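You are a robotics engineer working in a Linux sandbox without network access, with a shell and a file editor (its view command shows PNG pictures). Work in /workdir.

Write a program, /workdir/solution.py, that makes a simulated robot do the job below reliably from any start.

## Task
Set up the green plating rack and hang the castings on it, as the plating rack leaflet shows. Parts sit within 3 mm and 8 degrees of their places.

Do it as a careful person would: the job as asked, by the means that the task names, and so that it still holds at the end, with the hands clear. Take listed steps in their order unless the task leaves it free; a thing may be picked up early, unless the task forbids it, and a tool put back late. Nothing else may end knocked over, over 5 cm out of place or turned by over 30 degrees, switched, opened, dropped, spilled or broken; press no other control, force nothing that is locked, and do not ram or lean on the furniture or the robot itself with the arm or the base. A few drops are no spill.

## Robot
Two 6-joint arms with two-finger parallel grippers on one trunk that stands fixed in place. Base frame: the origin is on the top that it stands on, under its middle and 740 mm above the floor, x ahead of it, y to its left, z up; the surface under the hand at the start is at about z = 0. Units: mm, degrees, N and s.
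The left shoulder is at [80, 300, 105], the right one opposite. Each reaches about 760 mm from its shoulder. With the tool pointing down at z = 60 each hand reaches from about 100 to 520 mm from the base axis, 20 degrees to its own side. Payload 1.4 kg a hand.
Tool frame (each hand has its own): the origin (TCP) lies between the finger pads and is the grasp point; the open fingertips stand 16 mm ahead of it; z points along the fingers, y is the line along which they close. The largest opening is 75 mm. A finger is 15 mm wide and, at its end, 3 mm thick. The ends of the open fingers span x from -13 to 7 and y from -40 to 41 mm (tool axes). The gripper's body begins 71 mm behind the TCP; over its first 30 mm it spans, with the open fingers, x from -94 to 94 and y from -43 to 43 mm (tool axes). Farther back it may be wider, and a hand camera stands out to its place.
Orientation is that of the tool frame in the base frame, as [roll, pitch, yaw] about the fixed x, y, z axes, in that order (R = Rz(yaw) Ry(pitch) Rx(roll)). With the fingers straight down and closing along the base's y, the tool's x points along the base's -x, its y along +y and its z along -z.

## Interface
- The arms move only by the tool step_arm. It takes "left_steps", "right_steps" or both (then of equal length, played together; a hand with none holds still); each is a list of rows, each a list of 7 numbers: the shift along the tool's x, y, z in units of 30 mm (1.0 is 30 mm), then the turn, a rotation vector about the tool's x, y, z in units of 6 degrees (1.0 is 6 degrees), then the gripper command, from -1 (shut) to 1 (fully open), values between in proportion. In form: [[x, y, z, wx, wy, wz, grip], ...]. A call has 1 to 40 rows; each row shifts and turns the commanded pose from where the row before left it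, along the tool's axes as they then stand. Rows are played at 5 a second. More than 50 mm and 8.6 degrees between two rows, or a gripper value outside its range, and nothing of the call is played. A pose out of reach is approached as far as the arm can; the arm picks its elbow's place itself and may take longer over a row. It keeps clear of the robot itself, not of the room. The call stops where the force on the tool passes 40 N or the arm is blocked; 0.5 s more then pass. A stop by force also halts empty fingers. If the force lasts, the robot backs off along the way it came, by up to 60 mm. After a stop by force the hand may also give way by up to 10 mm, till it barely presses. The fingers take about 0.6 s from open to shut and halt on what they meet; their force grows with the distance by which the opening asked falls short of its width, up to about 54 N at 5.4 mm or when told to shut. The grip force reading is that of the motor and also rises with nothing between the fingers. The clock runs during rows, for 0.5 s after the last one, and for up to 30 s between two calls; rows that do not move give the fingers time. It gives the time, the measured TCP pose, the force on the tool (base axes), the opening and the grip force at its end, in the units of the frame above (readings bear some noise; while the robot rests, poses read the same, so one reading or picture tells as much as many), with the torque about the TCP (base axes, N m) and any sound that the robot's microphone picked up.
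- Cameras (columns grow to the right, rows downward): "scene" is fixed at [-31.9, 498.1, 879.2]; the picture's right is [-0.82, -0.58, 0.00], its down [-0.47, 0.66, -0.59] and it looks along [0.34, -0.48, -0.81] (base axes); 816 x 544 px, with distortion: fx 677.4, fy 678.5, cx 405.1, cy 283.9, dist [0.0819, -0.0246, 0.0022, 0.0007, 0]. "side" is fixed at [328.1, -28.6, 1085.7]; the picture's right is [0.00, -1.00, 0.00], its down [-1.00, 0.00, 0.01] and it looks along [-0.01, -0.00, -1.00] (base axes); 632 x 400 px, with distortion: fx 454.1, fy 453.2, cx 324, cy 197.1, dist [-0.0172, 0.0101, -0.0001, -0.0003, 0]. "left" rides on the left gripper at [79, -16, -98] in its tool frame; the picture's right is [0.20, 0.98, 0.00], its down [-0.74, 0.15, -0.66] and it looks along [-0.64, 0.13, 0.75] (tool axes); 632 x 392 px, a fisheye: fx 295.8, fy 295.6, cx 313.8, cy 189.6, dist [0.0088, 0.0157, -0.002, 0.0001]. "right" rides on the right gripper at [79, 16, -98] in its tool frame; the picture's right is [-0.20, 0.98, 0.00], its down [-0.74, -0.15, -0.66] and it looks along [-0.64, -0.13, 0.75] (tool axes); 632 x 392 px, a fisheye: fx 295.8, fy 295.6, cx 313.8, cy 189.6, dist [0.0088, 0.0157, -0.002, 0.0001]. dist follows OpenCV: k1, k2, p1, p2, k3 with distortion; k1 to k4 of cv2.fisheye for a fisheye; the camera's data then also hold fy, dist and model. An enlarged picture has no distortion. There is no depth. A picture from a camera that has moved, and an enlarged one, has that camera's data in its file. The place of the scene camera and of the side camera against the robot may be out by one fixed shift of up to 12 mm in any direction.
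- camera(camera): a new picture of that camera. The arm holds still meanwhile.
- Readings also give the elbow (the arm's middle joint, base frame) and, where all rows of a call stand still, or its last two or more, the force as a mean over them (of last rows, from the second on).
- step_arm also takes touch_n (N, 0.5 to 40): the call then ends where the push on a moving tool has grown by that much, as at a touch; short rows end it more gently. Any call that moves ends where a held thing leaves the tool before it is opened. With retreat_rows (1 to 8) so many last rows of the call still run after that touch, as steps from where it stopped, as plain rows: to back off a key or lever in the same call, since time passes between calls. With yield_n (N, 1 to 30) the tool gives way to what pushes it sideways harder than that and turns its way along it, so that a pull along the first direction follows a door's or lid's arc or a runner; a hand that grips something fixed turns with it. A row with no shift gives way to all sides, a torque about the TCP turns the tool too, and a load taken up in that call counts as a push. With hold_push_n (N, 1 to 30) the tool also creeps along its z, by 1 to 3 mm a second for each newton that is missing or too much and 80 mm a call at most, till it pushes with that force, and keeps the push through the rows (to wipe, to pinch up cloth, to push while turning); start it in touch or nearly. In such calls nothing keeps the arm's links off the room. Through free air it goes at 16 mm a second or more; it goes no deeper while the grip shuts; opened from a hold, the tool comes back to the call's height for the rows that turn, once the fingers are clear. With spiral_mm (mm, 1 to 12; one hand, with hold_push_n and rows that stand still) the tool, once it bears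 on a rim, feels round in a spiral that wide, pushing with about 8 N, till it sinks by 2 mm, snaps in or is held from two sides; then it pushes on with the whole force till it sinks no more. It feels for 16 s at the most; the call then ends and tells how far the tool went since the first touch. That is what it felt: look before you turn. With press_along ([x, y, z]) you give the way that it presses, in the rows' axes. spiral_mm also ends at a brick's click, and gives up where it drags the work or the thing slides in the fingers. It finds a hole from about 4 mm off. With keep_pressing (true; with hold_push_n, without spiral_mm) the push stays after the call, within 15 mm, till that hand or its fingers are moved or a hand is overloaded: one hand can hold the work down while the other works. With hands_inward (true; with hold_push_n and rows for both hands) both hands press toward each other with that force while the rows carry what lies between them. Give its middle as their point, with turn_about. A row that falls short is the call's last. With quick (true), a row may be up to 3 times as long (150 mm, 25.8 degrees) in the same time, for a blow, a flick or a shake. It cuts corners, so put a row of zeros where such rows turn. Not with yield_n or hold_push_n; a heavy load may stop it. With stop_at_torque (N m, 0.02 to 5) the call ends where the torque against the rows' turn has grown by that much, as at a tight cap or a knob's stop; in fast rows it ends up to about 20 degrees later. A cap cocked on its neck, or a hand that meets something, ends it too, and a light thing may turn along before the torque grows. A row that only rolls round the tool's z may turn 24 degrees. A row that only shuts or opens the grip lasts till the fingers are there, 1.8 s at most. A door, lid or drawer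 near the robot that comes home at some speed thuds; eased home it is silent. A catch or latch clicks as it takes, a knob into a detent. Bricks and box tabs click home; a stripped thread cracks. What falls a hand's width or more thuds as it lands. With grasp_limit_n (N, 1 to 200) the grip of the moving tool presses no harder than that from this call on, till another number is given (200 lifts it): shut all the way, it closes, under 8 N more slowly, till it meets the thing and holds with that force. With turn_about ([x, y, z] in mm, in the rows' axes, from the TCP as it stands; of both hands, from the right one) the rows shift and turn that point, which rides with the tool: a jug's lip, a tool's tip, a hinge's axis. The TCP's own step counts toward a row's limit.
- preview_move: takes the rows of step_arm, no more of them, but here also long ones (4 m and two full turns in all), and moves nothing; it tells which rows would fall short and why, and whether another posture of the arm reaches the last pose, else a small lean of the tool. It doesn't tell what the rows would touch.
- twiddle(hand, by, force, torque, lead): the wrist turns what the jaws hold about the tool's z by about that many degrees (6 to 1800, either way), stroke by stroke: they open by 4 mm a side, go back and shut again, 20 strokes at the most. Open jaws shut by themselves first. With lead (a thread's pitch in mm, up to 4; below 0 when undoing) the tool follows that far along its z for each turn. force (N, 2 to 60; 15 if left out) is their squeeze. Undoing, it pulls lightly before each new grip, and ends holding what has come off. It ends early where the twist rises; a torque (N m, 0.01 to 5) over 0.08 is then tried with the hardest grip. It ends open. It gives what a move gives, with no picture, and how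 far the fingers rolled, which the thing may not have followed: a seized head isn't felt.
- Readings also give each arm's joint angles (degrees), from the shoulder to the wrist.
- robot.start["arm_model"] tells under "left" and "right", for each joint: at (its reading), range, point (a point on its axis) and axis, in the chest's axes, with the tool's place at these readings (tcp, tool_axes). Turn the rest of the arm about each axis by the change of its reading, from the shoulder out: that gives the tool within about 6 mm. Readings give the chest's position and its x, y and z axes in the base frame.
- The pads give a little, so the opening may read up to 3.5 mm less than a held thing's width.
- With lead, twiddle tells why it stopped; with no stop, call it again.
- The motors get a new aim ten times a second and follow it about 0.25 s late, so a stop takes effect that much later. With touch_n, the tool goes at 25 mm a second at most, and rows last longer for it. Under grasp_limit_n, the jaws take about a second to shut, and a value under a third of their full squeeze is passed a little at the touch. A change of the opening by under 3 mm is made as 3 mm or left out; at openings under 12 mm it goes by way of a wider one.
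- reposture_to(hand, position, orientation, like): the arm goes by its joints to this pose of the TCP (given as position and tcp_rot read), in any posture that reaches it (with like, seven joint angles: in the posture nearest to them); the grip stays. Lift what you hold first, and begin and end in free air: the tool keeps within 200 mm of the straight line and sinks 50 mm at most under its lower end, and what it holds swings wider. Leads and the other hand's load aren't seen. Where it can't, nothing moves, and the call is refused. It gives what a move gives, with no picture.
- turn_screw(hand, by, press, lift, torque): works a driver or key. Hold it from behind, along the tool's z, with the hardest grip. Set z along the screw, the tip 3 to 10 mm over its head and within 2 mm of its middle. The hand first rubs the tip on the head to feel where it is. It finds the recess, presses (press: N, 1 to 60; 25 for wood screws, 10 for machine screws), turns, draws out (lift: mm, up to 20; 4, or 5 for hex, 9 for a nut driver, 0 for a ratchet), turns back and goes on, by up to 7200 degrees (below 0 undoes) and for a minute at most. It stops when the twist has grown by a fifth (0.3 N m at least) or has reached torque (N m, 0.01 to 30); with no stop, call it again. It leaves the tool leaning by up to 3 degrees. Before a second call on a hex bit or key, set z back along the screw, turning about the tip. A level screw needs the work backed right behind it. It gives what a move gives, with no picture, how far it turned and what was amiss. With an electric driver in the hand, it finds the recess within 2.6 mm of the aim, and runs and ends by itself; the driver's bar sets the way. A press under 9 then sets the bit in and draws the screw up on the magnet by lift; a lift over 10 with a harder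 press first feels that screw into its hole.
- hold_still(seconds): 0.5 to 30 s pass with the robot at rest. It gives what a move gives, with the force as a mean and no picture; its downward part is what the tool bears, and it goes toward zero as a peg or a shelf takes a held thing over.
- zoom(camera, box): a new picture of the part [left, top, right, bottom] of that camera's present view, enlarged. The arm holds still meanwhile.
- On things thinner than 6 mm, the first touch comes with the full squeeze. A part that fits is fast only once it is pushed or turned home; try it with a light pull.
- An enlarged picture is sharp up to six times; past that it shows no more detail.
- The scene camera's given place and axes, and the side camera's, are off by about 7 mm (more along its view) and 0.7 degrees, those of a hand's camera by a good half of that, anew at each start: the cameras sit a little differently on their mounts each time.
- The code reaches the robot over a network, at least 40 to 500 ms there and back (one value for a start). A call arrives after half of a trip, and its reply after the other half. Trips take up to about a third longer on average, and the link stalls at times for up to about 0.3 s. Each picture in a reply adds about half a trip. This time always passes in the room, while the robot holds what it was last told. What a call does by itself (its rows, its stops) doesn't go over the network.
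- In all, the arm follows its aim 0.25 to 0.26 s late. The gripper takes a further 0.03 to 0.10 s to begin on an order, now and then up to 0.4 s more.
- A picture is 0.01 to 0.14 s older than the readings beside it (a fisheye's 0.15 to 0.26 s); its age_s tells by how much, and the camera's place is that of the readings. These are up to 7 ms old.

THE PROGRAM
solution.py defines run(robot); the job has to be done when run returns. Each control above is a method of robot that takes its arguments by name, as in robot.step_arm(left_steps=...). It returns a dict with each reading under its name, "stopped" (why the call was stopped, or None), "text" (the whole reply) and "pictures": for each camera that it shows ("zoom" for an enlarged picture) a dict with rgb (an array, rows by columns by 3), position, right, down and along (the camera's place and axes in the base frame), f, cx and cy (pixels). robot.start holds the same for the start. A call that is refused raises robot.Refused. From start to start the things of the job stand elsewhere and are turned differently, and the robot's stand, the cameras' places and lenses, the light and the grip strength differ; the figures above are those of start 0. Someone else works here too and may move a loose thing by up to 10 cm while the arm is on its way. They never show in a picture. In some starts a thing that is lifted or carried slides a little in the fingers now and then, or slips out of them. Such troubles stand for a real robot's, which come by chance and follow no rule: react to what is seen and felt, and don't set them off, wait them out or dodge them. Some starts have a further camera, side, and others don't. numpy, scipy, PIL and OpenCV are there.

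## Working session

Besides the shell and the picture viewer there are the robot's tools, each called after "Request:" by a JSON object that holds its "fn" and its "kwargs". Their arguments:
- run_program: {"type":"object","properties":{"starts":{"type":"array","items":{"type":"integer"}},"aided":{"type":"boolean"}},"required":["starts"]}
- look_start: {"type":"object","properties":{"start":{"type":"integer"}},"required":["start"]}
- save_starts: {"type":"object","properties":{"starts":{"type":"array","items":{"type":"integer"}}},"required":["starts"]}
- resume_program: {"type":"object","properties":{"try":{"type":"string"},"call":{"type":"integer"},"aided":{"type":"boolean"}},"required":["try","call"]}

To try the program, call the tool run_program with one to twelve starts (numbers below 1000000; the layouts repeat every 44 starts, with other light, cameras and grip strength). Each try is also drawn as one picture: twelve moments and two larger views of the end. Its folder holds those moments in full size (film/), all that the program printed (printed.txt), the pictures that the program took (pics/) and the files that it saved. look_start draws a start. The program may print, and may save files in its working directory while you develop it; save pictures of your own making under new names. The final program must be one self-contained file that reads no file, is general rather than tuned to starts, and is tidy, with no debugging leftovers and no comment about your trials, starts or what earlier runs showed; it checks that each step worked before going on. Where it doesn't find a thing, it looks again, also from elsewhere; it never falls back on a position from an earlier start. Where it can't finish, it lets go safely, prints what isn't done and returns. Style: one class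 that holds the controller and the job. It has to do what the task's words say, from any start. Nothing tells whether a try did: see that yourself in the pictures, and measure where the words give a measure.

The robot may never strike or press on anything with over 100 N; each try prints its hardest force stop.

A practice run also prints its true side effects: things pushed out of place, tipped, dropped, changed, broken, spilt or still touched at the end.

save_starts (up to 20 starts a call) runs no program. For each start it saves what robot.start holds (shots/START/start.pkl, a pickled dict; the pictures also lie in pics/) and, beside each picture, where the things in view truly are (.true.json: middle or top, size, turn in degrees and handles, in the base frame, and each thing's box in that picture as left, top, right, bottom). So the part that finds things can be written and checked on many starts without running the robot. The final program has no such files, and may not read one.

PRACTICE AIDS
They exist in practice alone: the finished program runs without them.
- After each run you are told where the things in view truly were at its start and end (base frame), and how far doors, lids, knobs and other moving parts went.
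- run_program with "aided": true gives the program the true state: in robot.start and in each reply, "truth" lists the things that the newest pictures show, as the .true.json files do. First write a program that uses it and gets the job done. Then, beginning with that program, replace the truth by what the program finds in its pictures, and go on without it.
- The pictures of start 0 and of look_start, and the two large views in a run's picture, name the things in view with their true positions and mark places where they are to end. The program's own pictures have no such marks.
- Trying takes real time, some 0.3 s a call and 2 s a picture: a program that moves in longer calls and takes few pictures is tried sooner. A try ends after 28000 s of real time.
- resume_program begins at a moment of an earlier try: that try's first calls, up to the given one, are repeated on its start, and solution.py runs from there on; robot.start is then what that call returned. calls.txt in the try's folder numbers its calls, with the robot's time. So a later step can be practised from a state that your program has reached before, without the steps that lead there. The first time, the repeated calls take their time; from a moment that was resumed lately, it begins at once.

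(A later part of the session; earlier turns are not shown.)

Request:
{"fn": "run_program", "kwargs": {"starts": [206,207,208,211,214,218,219,178,180,183,185,199], "aided": true}}

```text
start 206: the program ran to its end; ended at 1253 s after 581 calls; force stops 0; side effects: none; picture: runs/057_start206/film.png
truly, at the start (base frame, mm): plating rack frame middle [368.0, 86.0, 108.0], turned -86.0 degrees; pronged bar middle [347.0, 258.0, 9.0], turned 2.0 degrees; pronged bar middle [333.0, 305.0, 9.0], turned 0.0 degrees; pronged bar middle [279.0, 392.0, 9.0], turned 14.0 degrees; cast ring middle [212.0, -28.0, 12.0], turned 4.0 degrees; cast ring middle [462.0, -141.0, 12.0], turned -40.0 degrees; cast ring middle [461.0, -209.0, 12.0], turned -132.0 degrees; cast ring middle [180.0, -194.0, 12.0], turned -111.0 degrees; cast medium hoop middle [282.0, -163.0, 20.0], turned -90.0 degrees; cast medium hoop middle [322.0, -163.0, 20.0], turned -90.0 degrees; cast medium hoop middle [362.0, -163.0, 20.0], turned -90.0 degrees; cast medium hoop middle [402.0, -162.0, 20.0], turned -90.0 degrees; cast large hoop middle [282.0, -107.0, 23.0], turned -90.0 degrees; cast large hoop middle [322.0, -107.0, 23.0], turned -90.0 degrees; cast large hoop middle [362.0, -107.0, 23.0], turned -90.0 degrees; cast large hoop middle [402.0, -106.0, 23.0], turned -90.0 degrees
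truly, at the end (base frame, mm): plating rack frame middle [368.0, 86.0, 108.0], turned -86.0 degrees; pronged bar middle [297.0, 82.0, 71.0], turned -86.0 degrees; pronged bar middle [342.0, 85.0, 121.0], turned -86.0 degrees; pronged bar middle [387.0, 88.0, 171.0], turned -86.0 degrees; cast ring middle [379.0, 166.0, 155.0], turned 95.0 degrees; cast ring middle [387.0, 62.0, 155.0], turned -86.0 degrees; cast ring middle [391.0, 11.0, 155.0], turned 98.0 degrees; cast ring middle [383.0, 114.0, 155.0], turned -84.0 degrees; cast medium hoop middle [335.0, 163.0, 102.0], turned -85.0 degrees; cast medium hoop middle [339.0, 111.0, 101.0], turned -85.0 degrees; cast medium hoop middle [342.0, 59.0, 101.0], turned -86.0 degrees; cast medium hoop middle [346.0, 8.0, 101.0], turned -87.0 degrees; cast large hoop middle [290.0, 159.0, 48.0], turned -84.0 degrees; cast large hoop middle [302.0, 5.0, 49.0], turned -88.0 degrees; cast large hoop middle [293.0, 107.0, 48.0], turned -86.0 degrees; cast large hoop middle [298.0, 55.0, 49.0], turned -85.0 degrees
b0.9/1 b0.7/1 b1.8/2 r0.8/2 r0.9/0 r0.5/0 r1.1/1 m1.1/1 m1.7/1 m0.9/0 m0.9/1 l1.3/2 l1.6/3 l0.7/1 l1.6/1 h1.5/3 h1.7/2

start 207: the program ran to its end; ended at 1514 s after 650 calls; force stops 0; side effects: none; picture: runs/057_start207/film.png
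truly, at the start (base frame, mm): plating rack frame middle [371.0, 40.0, 108.0], turned -90.0 degrees; pronged bar middle [440.0, 208.0, 9.0], turned 6.0 degrees; pronged bar middle [293.0, 296.0, 9.0], turned 3.0 degrees; pronged bar middle [332.0, 357.0, 9.0], turned 175.0 degrees; cast ring middle [247.0, -192.0, 12.0], turned -7.0 degrees; cast ring middle [243.0, -315.0, 12.0], turned 118.0 degrees; cast ring middle [367.0, -352.0, 12.0], turned -155.0 degrees; cast ring middle [164.0, -56.0, 12.0], turned 146.0 degrees; cast medium hoop middle [323.0, -186.0, 20.0], turned -94.0 degrees; cast medium hoop middle [363.0, -189.0, 20.0], turned -94.0 degrees; cast medium hoop middle [403.0, -192.0, 20.0], turned -94.0 degrees; cast medium hoop middle [443.0, -195.0, 20.0], turned -94.0 degrees; cast large hoop middle [328.0, -130.0, 23.0], turned -94.0 degrees; cast large hoop middle [368.0, -133.0, 23.0], turned -94.0 degrees; cast large hoop middle [407.0, -136.0, 23.0], turned -94.0 degrees; cast large hoop middle [447.0, -139.0, 23.0], turned -94.0 degrees
truly, at the end (base frame, mm): plating rack frame middle [371.0, 40.0, 108.0], turned -90.0 degrees; pronged bar middle [300.0, 40.0, 71.0], turned -90.0 degrees; pronged bar middle [390.0, 40.0, 171.0], turned -90.0 degrees; pronged bar middle [345.0, 41.0, 121.0], turned -90.0 degrees; cast ring middle [387.0, 66.0, 155.0], turned -90.0 degrees; cast ring middle [389.0, -38.0, 155.0], turned -90.0 degrees; cast ring middle [388.0, 14.0, 155.0], turned -90.0 degrees; cast ring middle [388.0, 118.0, 155.0], turned -89.0 degrees; cast medium hoop middle [344.0, 119.0, 101.0], turned -90.0 degrees; cast medium hoop middle [343.0, 67.0, 101.0], turned -89.0 degrees; cast medium hoop middle [343.0, 15.0, 101.0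], turned -89.0 degrees; cast medium hoop middle [343.0, -37.0, 101.0], turned -91.0 degrees; cast large hoop middle [298.0, -37.0, 48.0], turned 90.0 degrees; cast large hoop middle [297.0, 66.0, 49.0], turned 91.0 degrees; cast large hoop middle [298.0, 14.0, 49.0], turned -91.0 degrees; cast large hoop middle [298.0, 118.0, 48.0], turned -88.0 degrees
b0.9/1 b1.0/1 b1.6/2 r0.9/1 r0.5/0 r0.2/1 r0.4/1 m1.6/1 m0.9/0 m0.9/0 m0.7/1 l1.3/2 l0.9/2 l0.6/1 l1.0/1 h1.5/3 h1.2/2

start 208: the program ran to its end; ended at 1674 s after 677 calls; force stops 0; side effects: none; picture: runs/057_start208/film.png
truly, at the start (base frame, mm): plating rack frame middle [331.0, 93.0, 108.0], turned -96.0 degrees; pronged bar middle [330.0, 268.0, 9.0], turned 1.0 degrees; pronged bar middle [392.0, 317.0, 9.0], turned 2.0 degrees; pronged bar middle [399.0, 415.0, 9.0], turned -177.0 degrees; cast ring middle [166.0, -96.0, 12.0], turned -176.0 degrees; cast ring middle [265.0, -263.0, 12.0], turned 82.0 degrees; cast ring middle [418.0, -120.0, 12.0], turned 34.0 degrees; cast ring middle [116.0, 10.0, 12.0], turned 38.0 degrees; cast medium hoop middle [240.0, -147.0, 20.0], turned -90.0 degrees; cast medium hoop middle [280.0, -147.0, 20.0], turned -90.0 degrees; cast medium hoop middle [320.0, -147.0, 20.0], turned -90.0 degrees; cast medium hoop middle [360.0, -147.0, 20.0], turned -90.0 degrees; cast large hoop middle [240.0, -91.0, 23.0], turned -90.0 degrees; cast large hoop middle [280.0, -91.0, 23.0], turned -90.0 degrees; cast large hoop middle [320.0, -91.0, 23.0], turned -90.0 degrees; cast large hoop middle [360.0, -91.0, 23.0], turned -90.0 degrees
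truly, at the end (base frame, mm): plating rack frame middle [331.0, 93.0, 108.0], turned -96.0 degrees; pronged bar middle [305.0, 97.0, 121.0], turned -96.0 degrees; pronged bar middle [260.0, 102.0, 71.0], turned -96.0 degrees; pronged bar middle [349.0, 91.0, 171.0], turned -96.0 degrees; cast ring middle [356.0, 169.0, 155.0], turned -96.0 degrees; cast ring middle [344.0, 65.0, 155.0], turned -96.0 degrees; cast ring middle [340.0, 13.0, 155.0], turned -97.0 degrees; cast ring middle [350.0, 117.0, 155.0], turned -96.0 degrees; cast medium hoop middle [295.0, 20.0, 101.0], turned 84.0 degrees; cast medium hoop middle [306.0, 123.0, 101.0], turned -96.0 degrees; cast medium hoop middle [313.0, 175.0, 102.0], turned -96.0 degrees; cast medium hoop middle [301.0, 71.0, 101.0], turned -96.0 degrees; cast large hoop middle [267.0, 179.0, 49.0], turned -95.0 degrees; cast large hoop middle [250.0, 25.0, 48.0], turned -97.0 degrees; cast large hoop middle [261.0, 128.0, 48.0], turned -95.0 degrees; cast large hoop middle [256.0, 76.0, 48.0], turned -96.0 degrees
b1.1/2 b0.5/0 b0.8/1 r0.7/1 r0.6/0 r0.5/2 r1.5/0 m1.9/2 m1.0/1 m1.5/1 m1.0/1 l0.6/2 l1.1/1 l0.4/2 l0.8/1 h1.5/3 h1.6/1

start 211: the program ran to its end; ended at 1448 s after 670 calls; force stops 0; side effects: none; picture: runs/057_start211/film.png
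truly, at the start (base frame, mm): plating rack frame middle [344.0, 77.0, 108.0], turned -91.0 degrees; pronged bar middle [272.0, 243.0, 9.0], turned 0.0 degrees; pronged bar middle [286.0, 335.0, 9.0], turned 0.0 degrees; pronged bar middle [243.0, 380.0, 9.0], turned 0.0 degrees; cast ring middle [254.0, -302.0, 12.0], turned 42.0 degrees; cast ring middle [83.0, -78.0, 12.0], turned -173.0 degrees; cast ring middle [122.0, -175.0, 12.0], turned -152.0 degrees; cast ring middle [199.0, -268.0, 12.0], turned -1.0 degrees; cast medium hoop middle [240.0, -147.0, 20.0], turned -90.0 degrees; cast medium hoop middle [280.0, -147.0, 20.0], turned -90.0 degrees; cast medium hoop middle [320.0, -147.0, 20.0], turned -90.0 degrees; cast medium hoop middle [360.0, -147.0, 20.0], turned -90.0 degrees; cast large hoop middle [240.0, -91.0, 23.0], turned -90.0 degrees; cast large hoop middle [280.0, -91.0, 23.0], turned -90.0 degrees; cast large hoop middle [320.0, -91.0, 23.0], turned -90.0 degrees; cast large hoop middle [360.0, -91.0, 23.0], turned -90.0 degrees
truly, at the end (base frame, mm): plating rack frame middle [344.0, 77.0, 108.0], turned -91.0 degrees; pronged bar middle [317.0, 77.0, 121.0], turned -91.0 degrees; pronged bar middle [272.0, 80.0, 71.0], turned -91.0 degrees; pronged bar middle [362.0, 78.0, 171.0], turned -91.0 degrees; cast ring middle [361.0, 104.0, 155.0], turned 89.0 degrees; cast ring middle [360.0, 0.0, 155.0], turned -91.0 degrees; cast ring middle [360.0, 52.0, 155.0], turned -91.0 degrees; cast ring middle [362.0, 156.0, 155.0], turned 89.0 degrees; cast medium hoop middle [313.0, 0.0, 101.0], turned -92.0 degrees; cast medium hoop middle [317.0, 155.0, 101.0], turned -92.0 degrees; cast medium hoop middle [316.0, 103.0, 101.0], turned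 -92.0 degrees; cast medium hoop middle [315.0, 51.0, 101.0], turned -92.0 degrees; cast large hoop middle [272.0, 158.0, 49.0], turned -88.0 degrees; cast large hoop middle [269.0, 2.0, 48.0], turned -93.0 degrees; cast large hoop middle [270.0, 106.0, 49.0], turned 90.0 degrees; cast large hoop middle [270.0, 54.0, 49.0], turned 90.0 degrees
b0.8/1 b1.3/0 b1.6/2 r1.0/1 r0.8/0 r0.8/0 r1.4/0 m0.8/1 m0.6/1 m0.6/1 m0.7/1 l1.0/2 l0.9/2 l0.8/2 l0.7/2 h1.5/4 h1.5/3

start 214: the program ran to its end; ended at 1343 s after 639 calls; force stops 0; side effects: none; picture: runs/057_start214/film.png
truly, at the start (base frame, mm): plating rack frame middle [399.0, 56.0, 108.0], turned -91.0 degrees; pronged bar middle [350.0, 214.0, 9.0], turned 0.0 degrees; pronged bar middle [287.0, 269.0, 9.0], turned -180.0 degrees; pronged bar middle [279.0, 341.0, 9.0], turned -13.0 degrees; cast ring middle [400.0, -328.0, 12.0], turned -69.0 degrees; cast ring middle [270.0, 60.0, 12.0], turned -62.0 degrees; cast ring middle [150.0, -241.0, 12.0], turned 29.0 degrees; cast ring middle [248.0, -103.0, 12.0], turned -133.0 degrees; cast medium hoop middle [344.0, -188.0, 20.0], turned -86.0 degrees; cast medium hoop middle [384.0, -185.0, 20.0], turned -86.0 degrees; cast medium hoop middle [424.0, -182.0, 20.0], turned -86.0 degrees; cast medium hoop middle [464.0, -179.0, 20.0], turned -86.0 degrees; cast large hoop middle [340.0, -132.0, 23.0], turned -86.0 degrees; cast large hoop middle [380.0, -129.0, 23.0], turned -86.0 degrees; cast large hoop middle [419.0, -126.0, 23.0], turned -86.0 degrees; cast large hoop middle [459.0, -123.0, 23.0], turned -86.0 degrees
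truly, at the end (base frame, mm): plating rack frame middle [399.0, 56.0, 108.0], turned -91.0 degrees; pronged bar middle [328.0, 58.0, 71.0], turned -91.0 degrees; pronged bar middle [418.0, 55.0, 171.0], turned -91.0 degrees; pronged bar middle [373.0, 58.0, 121.0], turned -91.0 degrees; cast ring middle [417.0, 29.0, 155.0], turned -91.0 degrees; cast ring middle [417.0, 81.0, 155.0], turned -91.0 degrees; cast ring middle [416.0, -22.0, 155.0], turned 88.0 degrees; cast ring middle [417.0, 134.0, 155.0], turned -90.0 degrees; cast medium hoop middle [372.0, 135.0, 101.0], turned -90.0 degrees; cast medium hoop middle [372.0, 83.0, 101.0], turned -91.0 degrees; cast medium hoop middle [370.0, 31.0, 101.0], turned -91.0 degrees; cast medium hoop middle [371.0, -20.0, 101.0], turned -91.0 degrees; cast large hoop middle [325.0, 136.0, 48.0], turned -89.0 degrees; cast large hoop middle [325.0, -20.0, 48.0], turned -92.0 degrees; cast large hoop middle [327.0, 83.0, 48.0], turned -90.0 degrees; cast large hoop middle [326.0, 31.0, 49.0], turned -90.0 degrees
b0.9/1 b0.6/1 b1.7/2 r0.5/1 r1.4/2 r1.8/2 r0.5/0 m0.8/1 m1.2/1 m1.3/1 m0.8/1 l1.7/2 l0.4/2 l0.7/2 l0.6/2 h1.5/3 h1.4/3

start 218: the program ran to its end; ended at 1679 s after 627 calls; force stops 0; side effects: none; picture: runs/057_start218/film.png
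truly, at the start (base frame, mm): plating rack frame middle [381.0, 78.0, 108.0], turned -90.0 degrees; pronged bar middle [337.0, 258.0, 9.0], turned 7.0 degrees; pronged bar middle [369.0, 325.0, 9.0], turned 0.0 degrees; pronged bar middle [448.0, 393.0, 9.0], turned 8.0 degrees; cast ring middle [138.0, -159.0, 12.0], turned -41.0 degrees; cast ring middle [196.0, -235.0, 12.0], turned -156.0 degrees; cast ring middle [159.0, -9.0, 12.0], turned -161.0 degrees; cast ring middle [427.0, -335.0, 12.0], turned 31.0 degrees; cast medium hoop middle [290.0, -147.0, 20.0], turned -90.0 degrees; cast medium hoop middle [330.0, -147.0, 20.0], turned -90.0 degrees; cast medium hoop middle [370.0, -147.0, 20.0], turned -90.0 degrees; cast medium hoop middle [410.0, -147.0, 20.0], turned -90.0 degrees; cast large hoop middle [290.0, -91.0, 23.0], turned -90.0 degrees; cast large hoop middle [330.0, -91.0, 23.0], turned -90.0 degrees; cast large hoop middle [370.0, -91.0, 23.0], turned -90.0 degrees; cast large hoop middle [410.0, -91.0, 23.0], turned -90.0 degrees
truly, at the end (base frame, mm): plating rack frame middle [381.0, 78.0, 108.0], turned -90.0 degrees; pronged bar middle [309.0, 79.0, 71.0], turned -90.0 degrees; pronged bar middle [354.0, 79.0, 121.0], turned -90.0 degrees; pronged bar middle [399.0, 78.0, 171.0], turned -90.0 degrees; cast ring middle [397.0, 104.0, 155.0], turned 89.0 degrees; cast ring middle [395.0, 0.0, 155.0], turned -91.0 degrees; cast ring middle [398.0, 156.0, 155.0], turned -90.0 degrees; cast ring middle [397.0, 52.0, 155.0], turned 89.0 degrees; cast medium hoop middle [355.0, 157.0, 102.0], turned -90.0 degrees; cast medium hoop middle [353.0, 105.0, 101.0], turned -90.0 degrees; cast medium hoop middle [353.0, 52.0, 101.0], turned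 -90.0 degrees; cast medium hoop middle [352.0, 1.0, 101.0], turned -91.0 degrees; cast large hoop middle [308.0, 157.0, 48.0], turned -89.0 degrees; cast large hoop middle [308.0, 1.0, 49.0], turned -92.0 degrees; cast large hoop middle [308.0, 105.0, 49.0], turned 90.0 degrees; cast large hoop middle [308.0, 52.0, 48.0], turned -93.0 degrees
b1.1/1 b0.3/1 b0.6/1 r0.8/2 r1.5/0 r0.6/1 r1.6/1 m1.9/1 m0.7/1 m0.8/1 m0.8/1 l0.5/2 l1.8/2 l0.6/2 l0.4/2 h1.6/3 h1.4/2

start 219: the program ran to its end; ended at 1562 s after 718 calls; force stops 0; side effects: none; picture: runs/057_start219/film.png
truly, at the start (base frame, mm): plating rack frame middle [393.0, -143.0, 108.0], turned -89.0 degrees; pronged bar middle [350.0, 14.0, 9.0], turned 0.0 degrees; pronged bar middle [332.0, 63.0, 9.0], turned 2.0 degrees; pronged bar middle [252.0, 138.0, 9.0], turned 3.0 degrees; cast ring middle [479.0, -437.0, 12.0], turned 157.0 degrees; cast ring middle [119.0, -430.0, 12.0], turned -15.0 degrees; cast ring middle [305.0, -549.0, 12.0], turned 171.0 degrees; cast ring middle [207.0, -487.0, 12.0], turned 95.0 degrees; cast medium hoop middle [296.0, -441.0, 20.0], turned -89.0 degrees; cast medium hoop middle [336.0, -440.0, 20.0], turned -89.0 degrees; cast medium hoop middle [376.0, -439.0, 20.0], turned -89.0 degrees; cast medium hoop middle [416.0, -438.0, 20.0], turned -89.0 degrees; cast large hoop middle [295.0, -385.0, 23.0], turned -89.0 degrees; cast large hoop middle [335.0, -384.0, 23.0], turned -89.0 degrees; cast large hoop middle [374.0, -383.0, 23.0], turned -89.0 degrees; cast large hoop middle [414.0, -382.0, 23.0], turned -89.0 degrees
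truly, at the end (base frame, mm): plating rack frame middle [393.0, -143.0, 108.0], turned -89.0 degrees; pronged bar middle [412.0, -142.0, 171.0], turned -89.0 degrees; pronged bar middle [367.0, -142.0, 121.0], turned -89.0 degrees; pronged bar middle [322.0, -143.0, 71.0], turned -89.0 degrees; cast ring middle [410.0, -116.0, 155.0], turned 91.0 degrees; cast ring middle [412.0, -219.0, 155.0], turned -88.0 degrees; cast ring middle [411.0, -168.0, 155.0], turned -89.0 degrees; cast ring middle [409.0, -63.0, 155.0], turned 91.0 degrees; cast medium hoop middle [365.0, -64.0, 102.0], turned -89.0 degrees; cast medium hoop middle [365.0, -116.0, 101.0], turned -89.0 degrees; cast medium hoop middle [366.0, -168.0, 101.0], turned -90.0 degrees; cast medium hoop middle [367.0, -220.0, 101.0], turned -89.0 degrees; cast large hoop middle [321.0, -169.0, 48.0], turned -89.0 degrees; cast large hoop middle [320.0, -65.0, 49.0], turned -86.0 degrees; cast large hoop middle [321.0, -221.0, 48.0], turned -91.0 degrees; cast large hoop middle [320.0, -117.0, 48.0], turned -89.0 degrees
b1.0/1 b1.0/1 b1.0/1 r1.1/1 r0.9/2 r1.1/1 r1.7/1 m0.9/1 m0.9/1 m0.9/1 m1.1/2 l1.2/2 l0.9/1 l0.9/1 l0.9/2 h1.4/3 h1.3/3

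start 178: the program ran to its end; ended at 1427 s after 636 calls; force stops 0; side effects: none; picture: runs/057_start178/film.png
truly, at the start (base frame, mm): plating rack frame middle [364.0, 27.0, 108.0], turned -90.0 degrees; pronged bar middle [302.0, 200.0, 9.0], turned -2.0 degrees; pronged bar middle [324.0, 263.0, 9.0], turned -1.0 degrees; pronged bar middle [392.0, 356.0, 9.0], turned -14.0 degrees; cast ring middle [244.0, -49.0, 12.0], turned -162.0 degrees; cast ring middle [182.0, -226.0, 12.0], turned 60.0 degrees; cast ring middle [369.0, -308.0, 12.0], turned 91.0 degrees; cast ring middle [399.0, -319.0, 12.0], turned -92.0 degrees; cast medium hoop middle [275.0, -197.0, 20.0], turned -92.0 degrees; cast medium hoop middle [315.0, -198.0, 20.0], turned -92.0 degrees; cast medium hoop middle [355.0, -199.0, 20.0], turned -92.0 degrees; cast medium hoop middle [395.0, -200.0, 20.0], turned -92.0 degrees; cast large hoop middle [277.0, -141.0, 23.0], turned -92.0 degrees; cast large hoop middle [317.0, -142.0, 23.0], turned -92.0 degrees; cast large hoop middle [356.0, -143.0, 23.0], turned -92.0 degrees; cast large hoop middle [396.0, -144.0, 23.0], turned -92.0 degrees
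truly, at the end (base frame, mm): plating rack frame middle [364.0, 27.0, 108.0], turned -90.0 degrees; pronged bar middle [293.0, 28.0, 71.0], turned -90.0 degrees; pronged bar middle [338.0, 28.0, 121.0], turned -90.0 degrees; pronged bar middle [383.0, 28.0, 171.0], turned -90.0 degrees; cast ring middle [381.0, 54.0, 155.0], turned -90.0 degrees; cast ring middle [382.0, -50.0, 155.0], turned -93.0 degrees; cast ring middle [381.0, 106.0, 155.0], turned 90.0 degrees; cast ring middle [382.0, 2.0, 155.0], turned -90.0 degrees; cast medium hoop middle [337.0, -50.0, 101.0], turned -90.0 degrees; cast medium hoop middle [336.0, 106.0, 101.0], turned -89.0 degrees; cast medium hoop middle [337.0, 54.0, 101.0], turned -90.0 degrees; cast medium hoop middle [336.0, 2.0, 101.0], turned -90.0 degrees; cast large hoop middle [292.0, 105.0, 48.0], turned -89.0 degrees; cast large hoop middle [290.0, -50.0, 48.0], turned -91.0 degrees; cast large hoop middle [291.0, 54.0, 49.0], turned 91.0 degrees; cast large hoop middle [292.0, 1.0, 49.0], turned -94.0 degrees
b0.9/1 b0.6/1 b1.5/2 r0.7/1 r0.9/0 r1.2/1 r1.0/0 m1.1/1 m1.2/1 m0.7/1 m1.4/1 l1.1/2 l1.4/2 l0.6/2 l0.9/1 h1.5/3 h1.3/4

start 180: the program ran to its end; ended at 1693 s after 646 calls; force stops 0; side effects: none; picture: runs/057_start180/film.png
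truly, at the start (base frame, mm): plating rack frame middle [329.0, 105.0, 108.0], turned -91.0 degrees; pronged bar middle [286.0, 298.0, 9.0], turned -6.0 degrees; pronged bar middle [280.0, 427.0, 9.0], turned -4.0 degrees; pronged bar middle [277.0, 367.0, 9.0], turned 1.0 degrees; cast ring middle [430.0, -181.0, 12.0], turned 131.0 degrees; cast ring middle [206.0, -34.0, 12.0], turned -60.0 degrees; cast ring middle [230.0, -253.0, 12.0], turned 158.0 degrees; cast ring middle [425.0, -46.0, 12.0], turned 8.0 degrees; cast medium hoop middle [255.0, -191.0, 20.0], turned -83.0 degrees; cast medium hoop middle [295.0, -186.0, 20.0], turned -83.0 degrees; cast medium hoop middle [335.0, -180.0, 20.0], turned -83.0 degrees; cast medium hoop middle [374.0, -175.0, 20.0], turned -83.0 degrees; cast large hoop middle [248.0, -135.0, 23.0], turned -83.0 degrees; cast large hoop middle [288.0, -130.0, 23.0], turned -83.0 degrees; cast large hoop middle [327.0, -125.0, 23.0], turned -83.0 degrees; cast large hoop middle [367.0, -120.0, 23.0], turned -83.0 degrees
truly, at the end (base frame, mm): plating rack frame middle [329.0, 105.0, 108.0], turned -91.0 degrees; pronged bar middle [348.0, 105.0, 171.0], turned -91.0 degrees; pronged bar middle [303.0, 106.0, 121.0], turned -91.0 degrees; pronged bar middle [258.0, 107.0, 71.0], turned -91.0 degrees; cast ring middle [345.0, 79.0, 155.0], turned 90.0 degrees; cast ring middle [349.0, 183.0, 155.0], turned -91.0 degrees; cast ring middle [345.0, 27.0, 155.0], turned -92.0 degrees; cast ring middle [348.0, 131.0, 155.0], turned -91.0 degrees; cast medium hoop middle [300.0, 80.0, 101.0], turned 89.0 degrees; cast medium hoop middle [299.0, 28.0, 101.0], turned 88.0 degrees; cast medium hoop middle [303.0, 184.0, 101.0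], turned -91.0 degrees; cast medium hoop middle [302.0, 132.0, 101.0], turned -92.0 degrees; cast large hoop middle [255.0, 81.0, 49.0], turned -90.0 degrees; cast large hoop middle [257.0, 186.0, 48.0], turned -85.0 degrees; cast large hoop middle [257.0, 133.0, 49.0], turned -91.0 degrees; cast large hoop middle [256.0, 30.0, 49.0], turned -94.0 degrees
b0.8/1 b0.2/1 b0.5/1 r0.8/1 r0.8/1 r0.9/1 r0.8/1 m0.4/1 m0.7/1 m0.7/2 m0.7/2 l1.4/5 l2.1/1 l0.8/2 l0.3/2 h1.4/3 h1.3/3

start 183: the program ran to its end; ended at 1773 s after 853 calls; force stops 1, the hardest at 40 N; side effects: none; picture: runs/057_start183/film.png
truly, at the start (base frame, mm): plating rack frame middle [388.0, 83.0, 108.0], turned -93.0 degrees; pronged bar middle [363.0, 256.0, 9.0], turned 177.0 degrees; pronged bar middle [397.0, 323.0, 9.0], turned -1.0 degrees; pronged bar middle [363.0, 392.0, 9.0], turned -2.0 degrees; cast ring middle [134.0, -219.0, 12.0], turned -46.0 degrees; cast ring middle [286.0, -270.0, 12.0], turned 13.0 degrees; cast ring middle [145.0, -38.0, 12.0], turned 160.0 degrees; cast ring middle [470.0, -165.0, 12.0], turned -96.0 degrees; cast medium hoop middle [303.0, -151.0, 20.0], turned -88.0 degrees; cast medium hoop middle [343.0, -149.0, 20.0], turned -88.0 degrees; cast medium hoop middle [383.0, -148.0, 20.0], turned -88.0 degrees; cast medium hoop middle [423.0, -146.0, 20.0], turned -88.0 degrees; cast large hoop middle [301.0, -95.0, 23.0], turned -88.0 degrees; cast large hoop middle [341.0, -93.0, 23.0], turned -88.0 degrees; cast large hoop middle [381.0, -92.0, 23.0], turned -88.0 degrees; cast large hoop middle [421.0, -90.0, 23.0], turned -88.0 degrees
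truly, at the end (base frame, mm): plating rack frame middle [388.0, 83.0, 108.0], turned -93.0 degrees; pronged bar middle [407.0, 82.0, 171.0], turned -93.0 degrees; pronged bar middle [317.0, 88.0, 71.0], turned -93.0 degrees; pronged bar middle [362.0, 85.0, 121.0], turned -93.0 degrees; cast ring middle [401.0, 4.0, 155.0], turned 87.0 degrees; cast ring middle [406.0, 109.0, 155.0], turned 86.0 degrees; cast ring middle [410.0, 160.0, 155.0], turned -94.0 degrees; cast ring middle [404.0, 57.0, 155.0], turned -92.0 degrees; cast medium hoop middle [365.0, 163.0, 101.0], turned -93.0 degrees; cast medium hoop middle [362.0, 111.0, 101.0], turned -93.0 degrees; cast medium hoop middle [359.0, 59.0, 101.0], turned -94.0 degrees; cast medium hoop middle [355.0, 7.0, 101.0], turned -93.0 degrees; cast large hoop middle [319.0, 165.0, 48.0], turned -92.0 degrees; cast large hoop middle [312.0, 9.0, 48.0], turned -96.0 degrees; cast large hoop middle [313.0, 62.0, 49.0], turned -109.0 degrees; cast large hoop middle [317.0, 114.0, 49.0], turned -93.0 degrees
b1.1/1 b0.6/1 b1.0/2 r1.1/1 r0.9/1 r0.9/1 r1.3/1 m0.7/1 m0.9/1 m0.8/0 m1.2/1 l0.4/2 l1.3/2 l0.9/2 l0.6/2 h1.4/2 h1.3/1

start 185: the program ran to its end; ended at 1778 s after 662 calls; force stops 0; side effects: none; picture: runs/057_start185/film.png
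truly, at the start (base frame, mm): plating rack frame middle [390.0, 90.0, 108.0], turned -90.0 degrees; pronged bar middle [350.0, 264.0, 9.0], turned 0.0 degrees; pronged bar middle [348.0, 323.0, 9.0], turned -3.0 degrees; pronged bar middle [317.0, 397.0, 9.0], turned -8.0 degrees; cast ring middle [102.0, -18.0, 12.0], turned 17.0 degrees; cast ring middle [154.0, -232.0, 12.0], turned 14.0 degrees; cast ring middle [100.0, -59.0, 12.0], turned 5.0 degrees; cast ring middle [481.0, -277.0, 4.0], turned 30.0 degrees; cast medium hoop middle [306.0, -208.0, 20.0], turned -81.0 degrees; cast medium hoop middle [346.0, -202.0, 20.0], turned -81.0 degrees; cast medium hoop middle [386.0, -196.0, 20.0], turned -81.0 degrees; cast medium hoop middle [425.0, -190.0, 20.0], turned -81.0 degrees; cast large hoop middle [298.0, -152.0, 23.0], turned -81.0 degrees; cast large hoop middle [338.0, -146.0, 23.0], turned -81.0 degrees; cast large hoop middle [377.0, -141.0, 23.0], turned -81.0 degrees; cast large hoop middle [417.0, -135.0, 23.0], turned -81.0 degrees
truly, at the end (base frame, mm): plating rack frame middle [374.0, 31.0, 108.0], turned -90.0 degrees; pronged bar middle [302.0, 33.0, 71.0], turned -90.0 degrees; pronged bar middle [347.0, 32.0, 121.0], turned -90.0 degrees; pronged bar middle [392.0, 32.0, 171.0], turned -90.0 degrees; cast ring middle [389.0, -46.0, 155.0], turned 90.0 degrees; cast ring middle [391.0, 57.0, 155.0], turned 89.0 degrees; cast ring middle [390.0, 6.0, 155.0], turned 90.0 degrees; cast ring middle [393.0, 110.0, 155.0], turned -90.0 degrees; cast medium hoop middle [345.0, -46.0, 101.0], turned 89.0 degrees; cast medium hoop middle [346.0, 58.0, 101.0], turned -92.0 degrees; cast medium hoop middle [346.0, 110.0, 101.0], turned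 -90.0 degrees; cast medium hoop middle [345.0, 6.0, 101.0], turned -91.0 degrees; cast large hoop middle [300.0, -45.0, 48.0], turned -92.0 degrees; cast large hoop middle [301.0, 110.0, 48.0], turned -90.0 degrees; cast large hoop middle [302.0, 59.0, 49.0], turned 90.0 degrees; cast large hoop middle [301.0, 6.0, 49.0], turned -91.0 degrees
b1.2/1 b0.6/1 b0.6/0 r1.9/1 r0.5/1 r0.8/1 r1.3/1 m0.6/2 m1.2/1 m1.0/1 m1.0/1 l0.4/1 l1.4/1 l2.0/1 l0.8/1 h1.6/2 h1.8/2

start 199: the program ran to its end; ended at 1644 s after 740 calls; force stops 0; side effects: none; picture: runs/057_start199/film.png
truly, at the start (base frame, mm): plating rack frame middle [381.0, -273.0, 108.0], turned -91.0 degrees; pronged bar middle [406.0, -105.0, 9.0], turned -6.0 degrees; pronged bar middle [367.0, -44.0, 9.0], turned -1.0 degrees; pronged bar middle [363.0, 7.0, 9.0], turned 1.0 degrees; cast ring middle [224.0, -527.0, 12.0], turned -130.0 degrees; cast ring middle [113.0, -431.0, 12.0], turned -35.0 degrees; cast ring middle [444.0, -576.0, 12.0], turned 123.0 degrees; cast ring middle [137.0, -508.0, 12.0], turned -118.0 degrees; cast medium hoop middle [290.0, -497.0, 20.0], turned -90.0 degrees; cast medium hoop middle [330.0, -497.0, 20.0], turned -90.0 degrees; cast medium hoop middle [370.0, -497.0, 20.0], turned -90.0 degrees; cast medium hoop middle [410.0, -497.0, 20.0], turned -90.0 degrees; cast large hoop middle [290.0, -441.0, 23.0], turned -90.0 degrees; cast large hoop middle [330.0, -441.0, 23.0], turned -90.0 degrees; cast large hoop middle [370.0, -441.0, 23.0], turned -90.0 degrees; cast large hoop middle [410.0, -441.0, 23.0], turned -90.0 degrees
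truly, at the end (base frame, mm): plating rack frame middle [381.0, -273.0, 108.0], turned -91.0 degrees; pronged bar middle [399.0, -273.0, 171.0], turned -91.0 degrees; pronged bar middle [309.0, -272.0, 71.0], turned -91.0 degrees; pronged bar middle [354.0, -272.0, 121.0], turned -91.0 degrees; cast ring middle [399.0, -247.0, 155.0], turned -90.0 degrees; cast ring middle [397.0, -351.0, 155.0], turned 88.0 degrees; cast ring middle [397.0, -299.0, 155.0], turned -93.0 degrees; cast ring middle [398.0, -195.0, 155.0], turned -91.0 degrees; cast medium hoop middle [353.0, -194.0, 101.0], turned -90.0 degrees; cast medium hoop middle [352.0, -246.0, 101.0], turned -90.0 degrees; cast medium hoop middle [352.0, -298.0, 101.0], turned -92.0 degrees; cast medium hoop middle [353.0, -350.0, 101.0], turned -90.0 degrees; cast large hoop middle [308.0, -193.0, 48.0], turned -89.0 degrees; cast large hoop middle [306.0, -349.0, 49.0], turned -86.0 degrees; cast large hoop middle [308.0, -246.0, 48.0], turned -90.0 degrees; cast large hoop middle [307.0, -297.0, 49.0], turned -90.0 degrees
b0.7/1 b0.5/2 b0.7/1 r0.4/1 r0.9/2 r0.8/1 r0.5/4 m0.7/1 m0.8/1 m0.8/2 m0.6/1 l0.7/1 l2.1/5 l0.6/2 l0.7/0 h1.6/3 h1.7/3
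```

```bash
cd /workdir && cat lg.sh sm.sh dr.sh w.sh && ./sm.sh 57.183 | tail -80
```

```text
#!/bin/bash
# compact log of a run
grep -vE "head pan, tilt: [^a-z]*\]$|text [a-z_]+ \['stops so far[^']*'\]$" /workdir/runs/$(printf %03d ${1%.*})_start$([[ $1 == *.* ]] && echo ${1#*.} || echo '*')/log.txt | sed -E "s/'stops so far[^']*', //; s/; the commanded pose is now the measured one//; s/ \(the readings are from after the stop\)//; s/hand out of reach, approached as far as the arm can//; s/\[ +/[/g; s/ +\]/]/g; s/ +/ /g; s/([ \[-])0\./\1./g; s/([0-9])\. /\1 /g; s/-?\. /0 /g; s/ [0-9]+s\/[0-9]+\]/]/; s/ v[0-9]+(left|right)//; s/sight_//; s/ sc / /; s/text step_arm/text/"
#!/bin/bash
./lg.sh $1 | grep -E "TOUCH|PRINT|text|BLOCKED|take_out|look_closer|shift_cast|turn_hook|Error|via \(|MOVED" | grep -v '!! [a-z]' | sed -E 's/ F \[.*//; s/^\[[0-9]+\] REVIEW (.)[a-z ]*/\1/; s/PRINT //; s/ hoop//; s/grasp.*via/via/; s/ degrees//; s/the arm would meet//; s/ yaw / y/; s/ TRUE (.*) [-0-9.]+\]/ T\1]/; s/array//' | grep -v "arm stopped" | cut -c1-${2:-110} | awk '{printf "%s; ",$0}' | cut -c1-${3:-2500}; echo
#!/bin/bash
./lg.sh $1 | grep -E "PRINT|\] -> (left|right)|MOVED|Error" | sed -E 's/grasp.*via False//; s/grasp.*via .*\)/via/; s/PRINT //; s/-> (.)[a-z]*/\1/; s/ hoop//; s/\.\]/]/; s/the //g' | tr '\n' ';' | cut -c1-${2:-2600}; echo
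#!/bin/bash
# w.sh RUN from to [width]
./lg.sh $1 | awk -F'[][]' -v a=$2 -v b=$3 '$2>=a && $2<=b' | grep -v "\] rack \[" | cut -c1-${4:-130}
[100] the bar is not where it was ; [148] -> left [281 397 9.] via (([395., 320., 9.]), 90) 9.7; [161] TOUCH .2 [.1 -.2 -.2 0 -.2 -.1]; [190] -> left [367 246 9.] via (([260., 320., 9.]), 150) 29.1; [206] TOUCH -.6 [.9 -.1 .7 -.2 1 .2]; [294] -> right [472 -164 12.] via (([395., -280., 12.]), 0) 10.3; [308] TOUCH -.5 [-.2 .2 .7 -.1 .1 -.]; [334] -> left [135 -217 12.] via (([170., -200., 12.]), 60) 20.1; [348] TOUCH 3.4 [-2.7 .6 -2.1 -.1 -.4 .1]; [428] BLOCKED [-1 -1 -3.3 -.1 .3 .2] T[.1 -1.4 1.4 0]; [537] -> right [383 -91 23.] via (([215., -160., 18.]), 120) 7.3; [549] TOUCH 1.1 [-.1 .3 -1.1 0 -.2 .]; [576] the large does not go into its seat ; [582] TOUCH -8.6 [5.9 0 6.1 -.1 -.1 .2]; [678] text ['stopped in row 1 (right hand): the force on the tool passed its limit at 40 N']; [775] turn_hook hook; [789] -> left [143 116 7.] via (([215., 200., 6.]), 150) 8.0; [803] TOUCH 1.6 [-.3 0 -1.7 -.2 -.2 -.1]; [836] turn_hook hook; 
```

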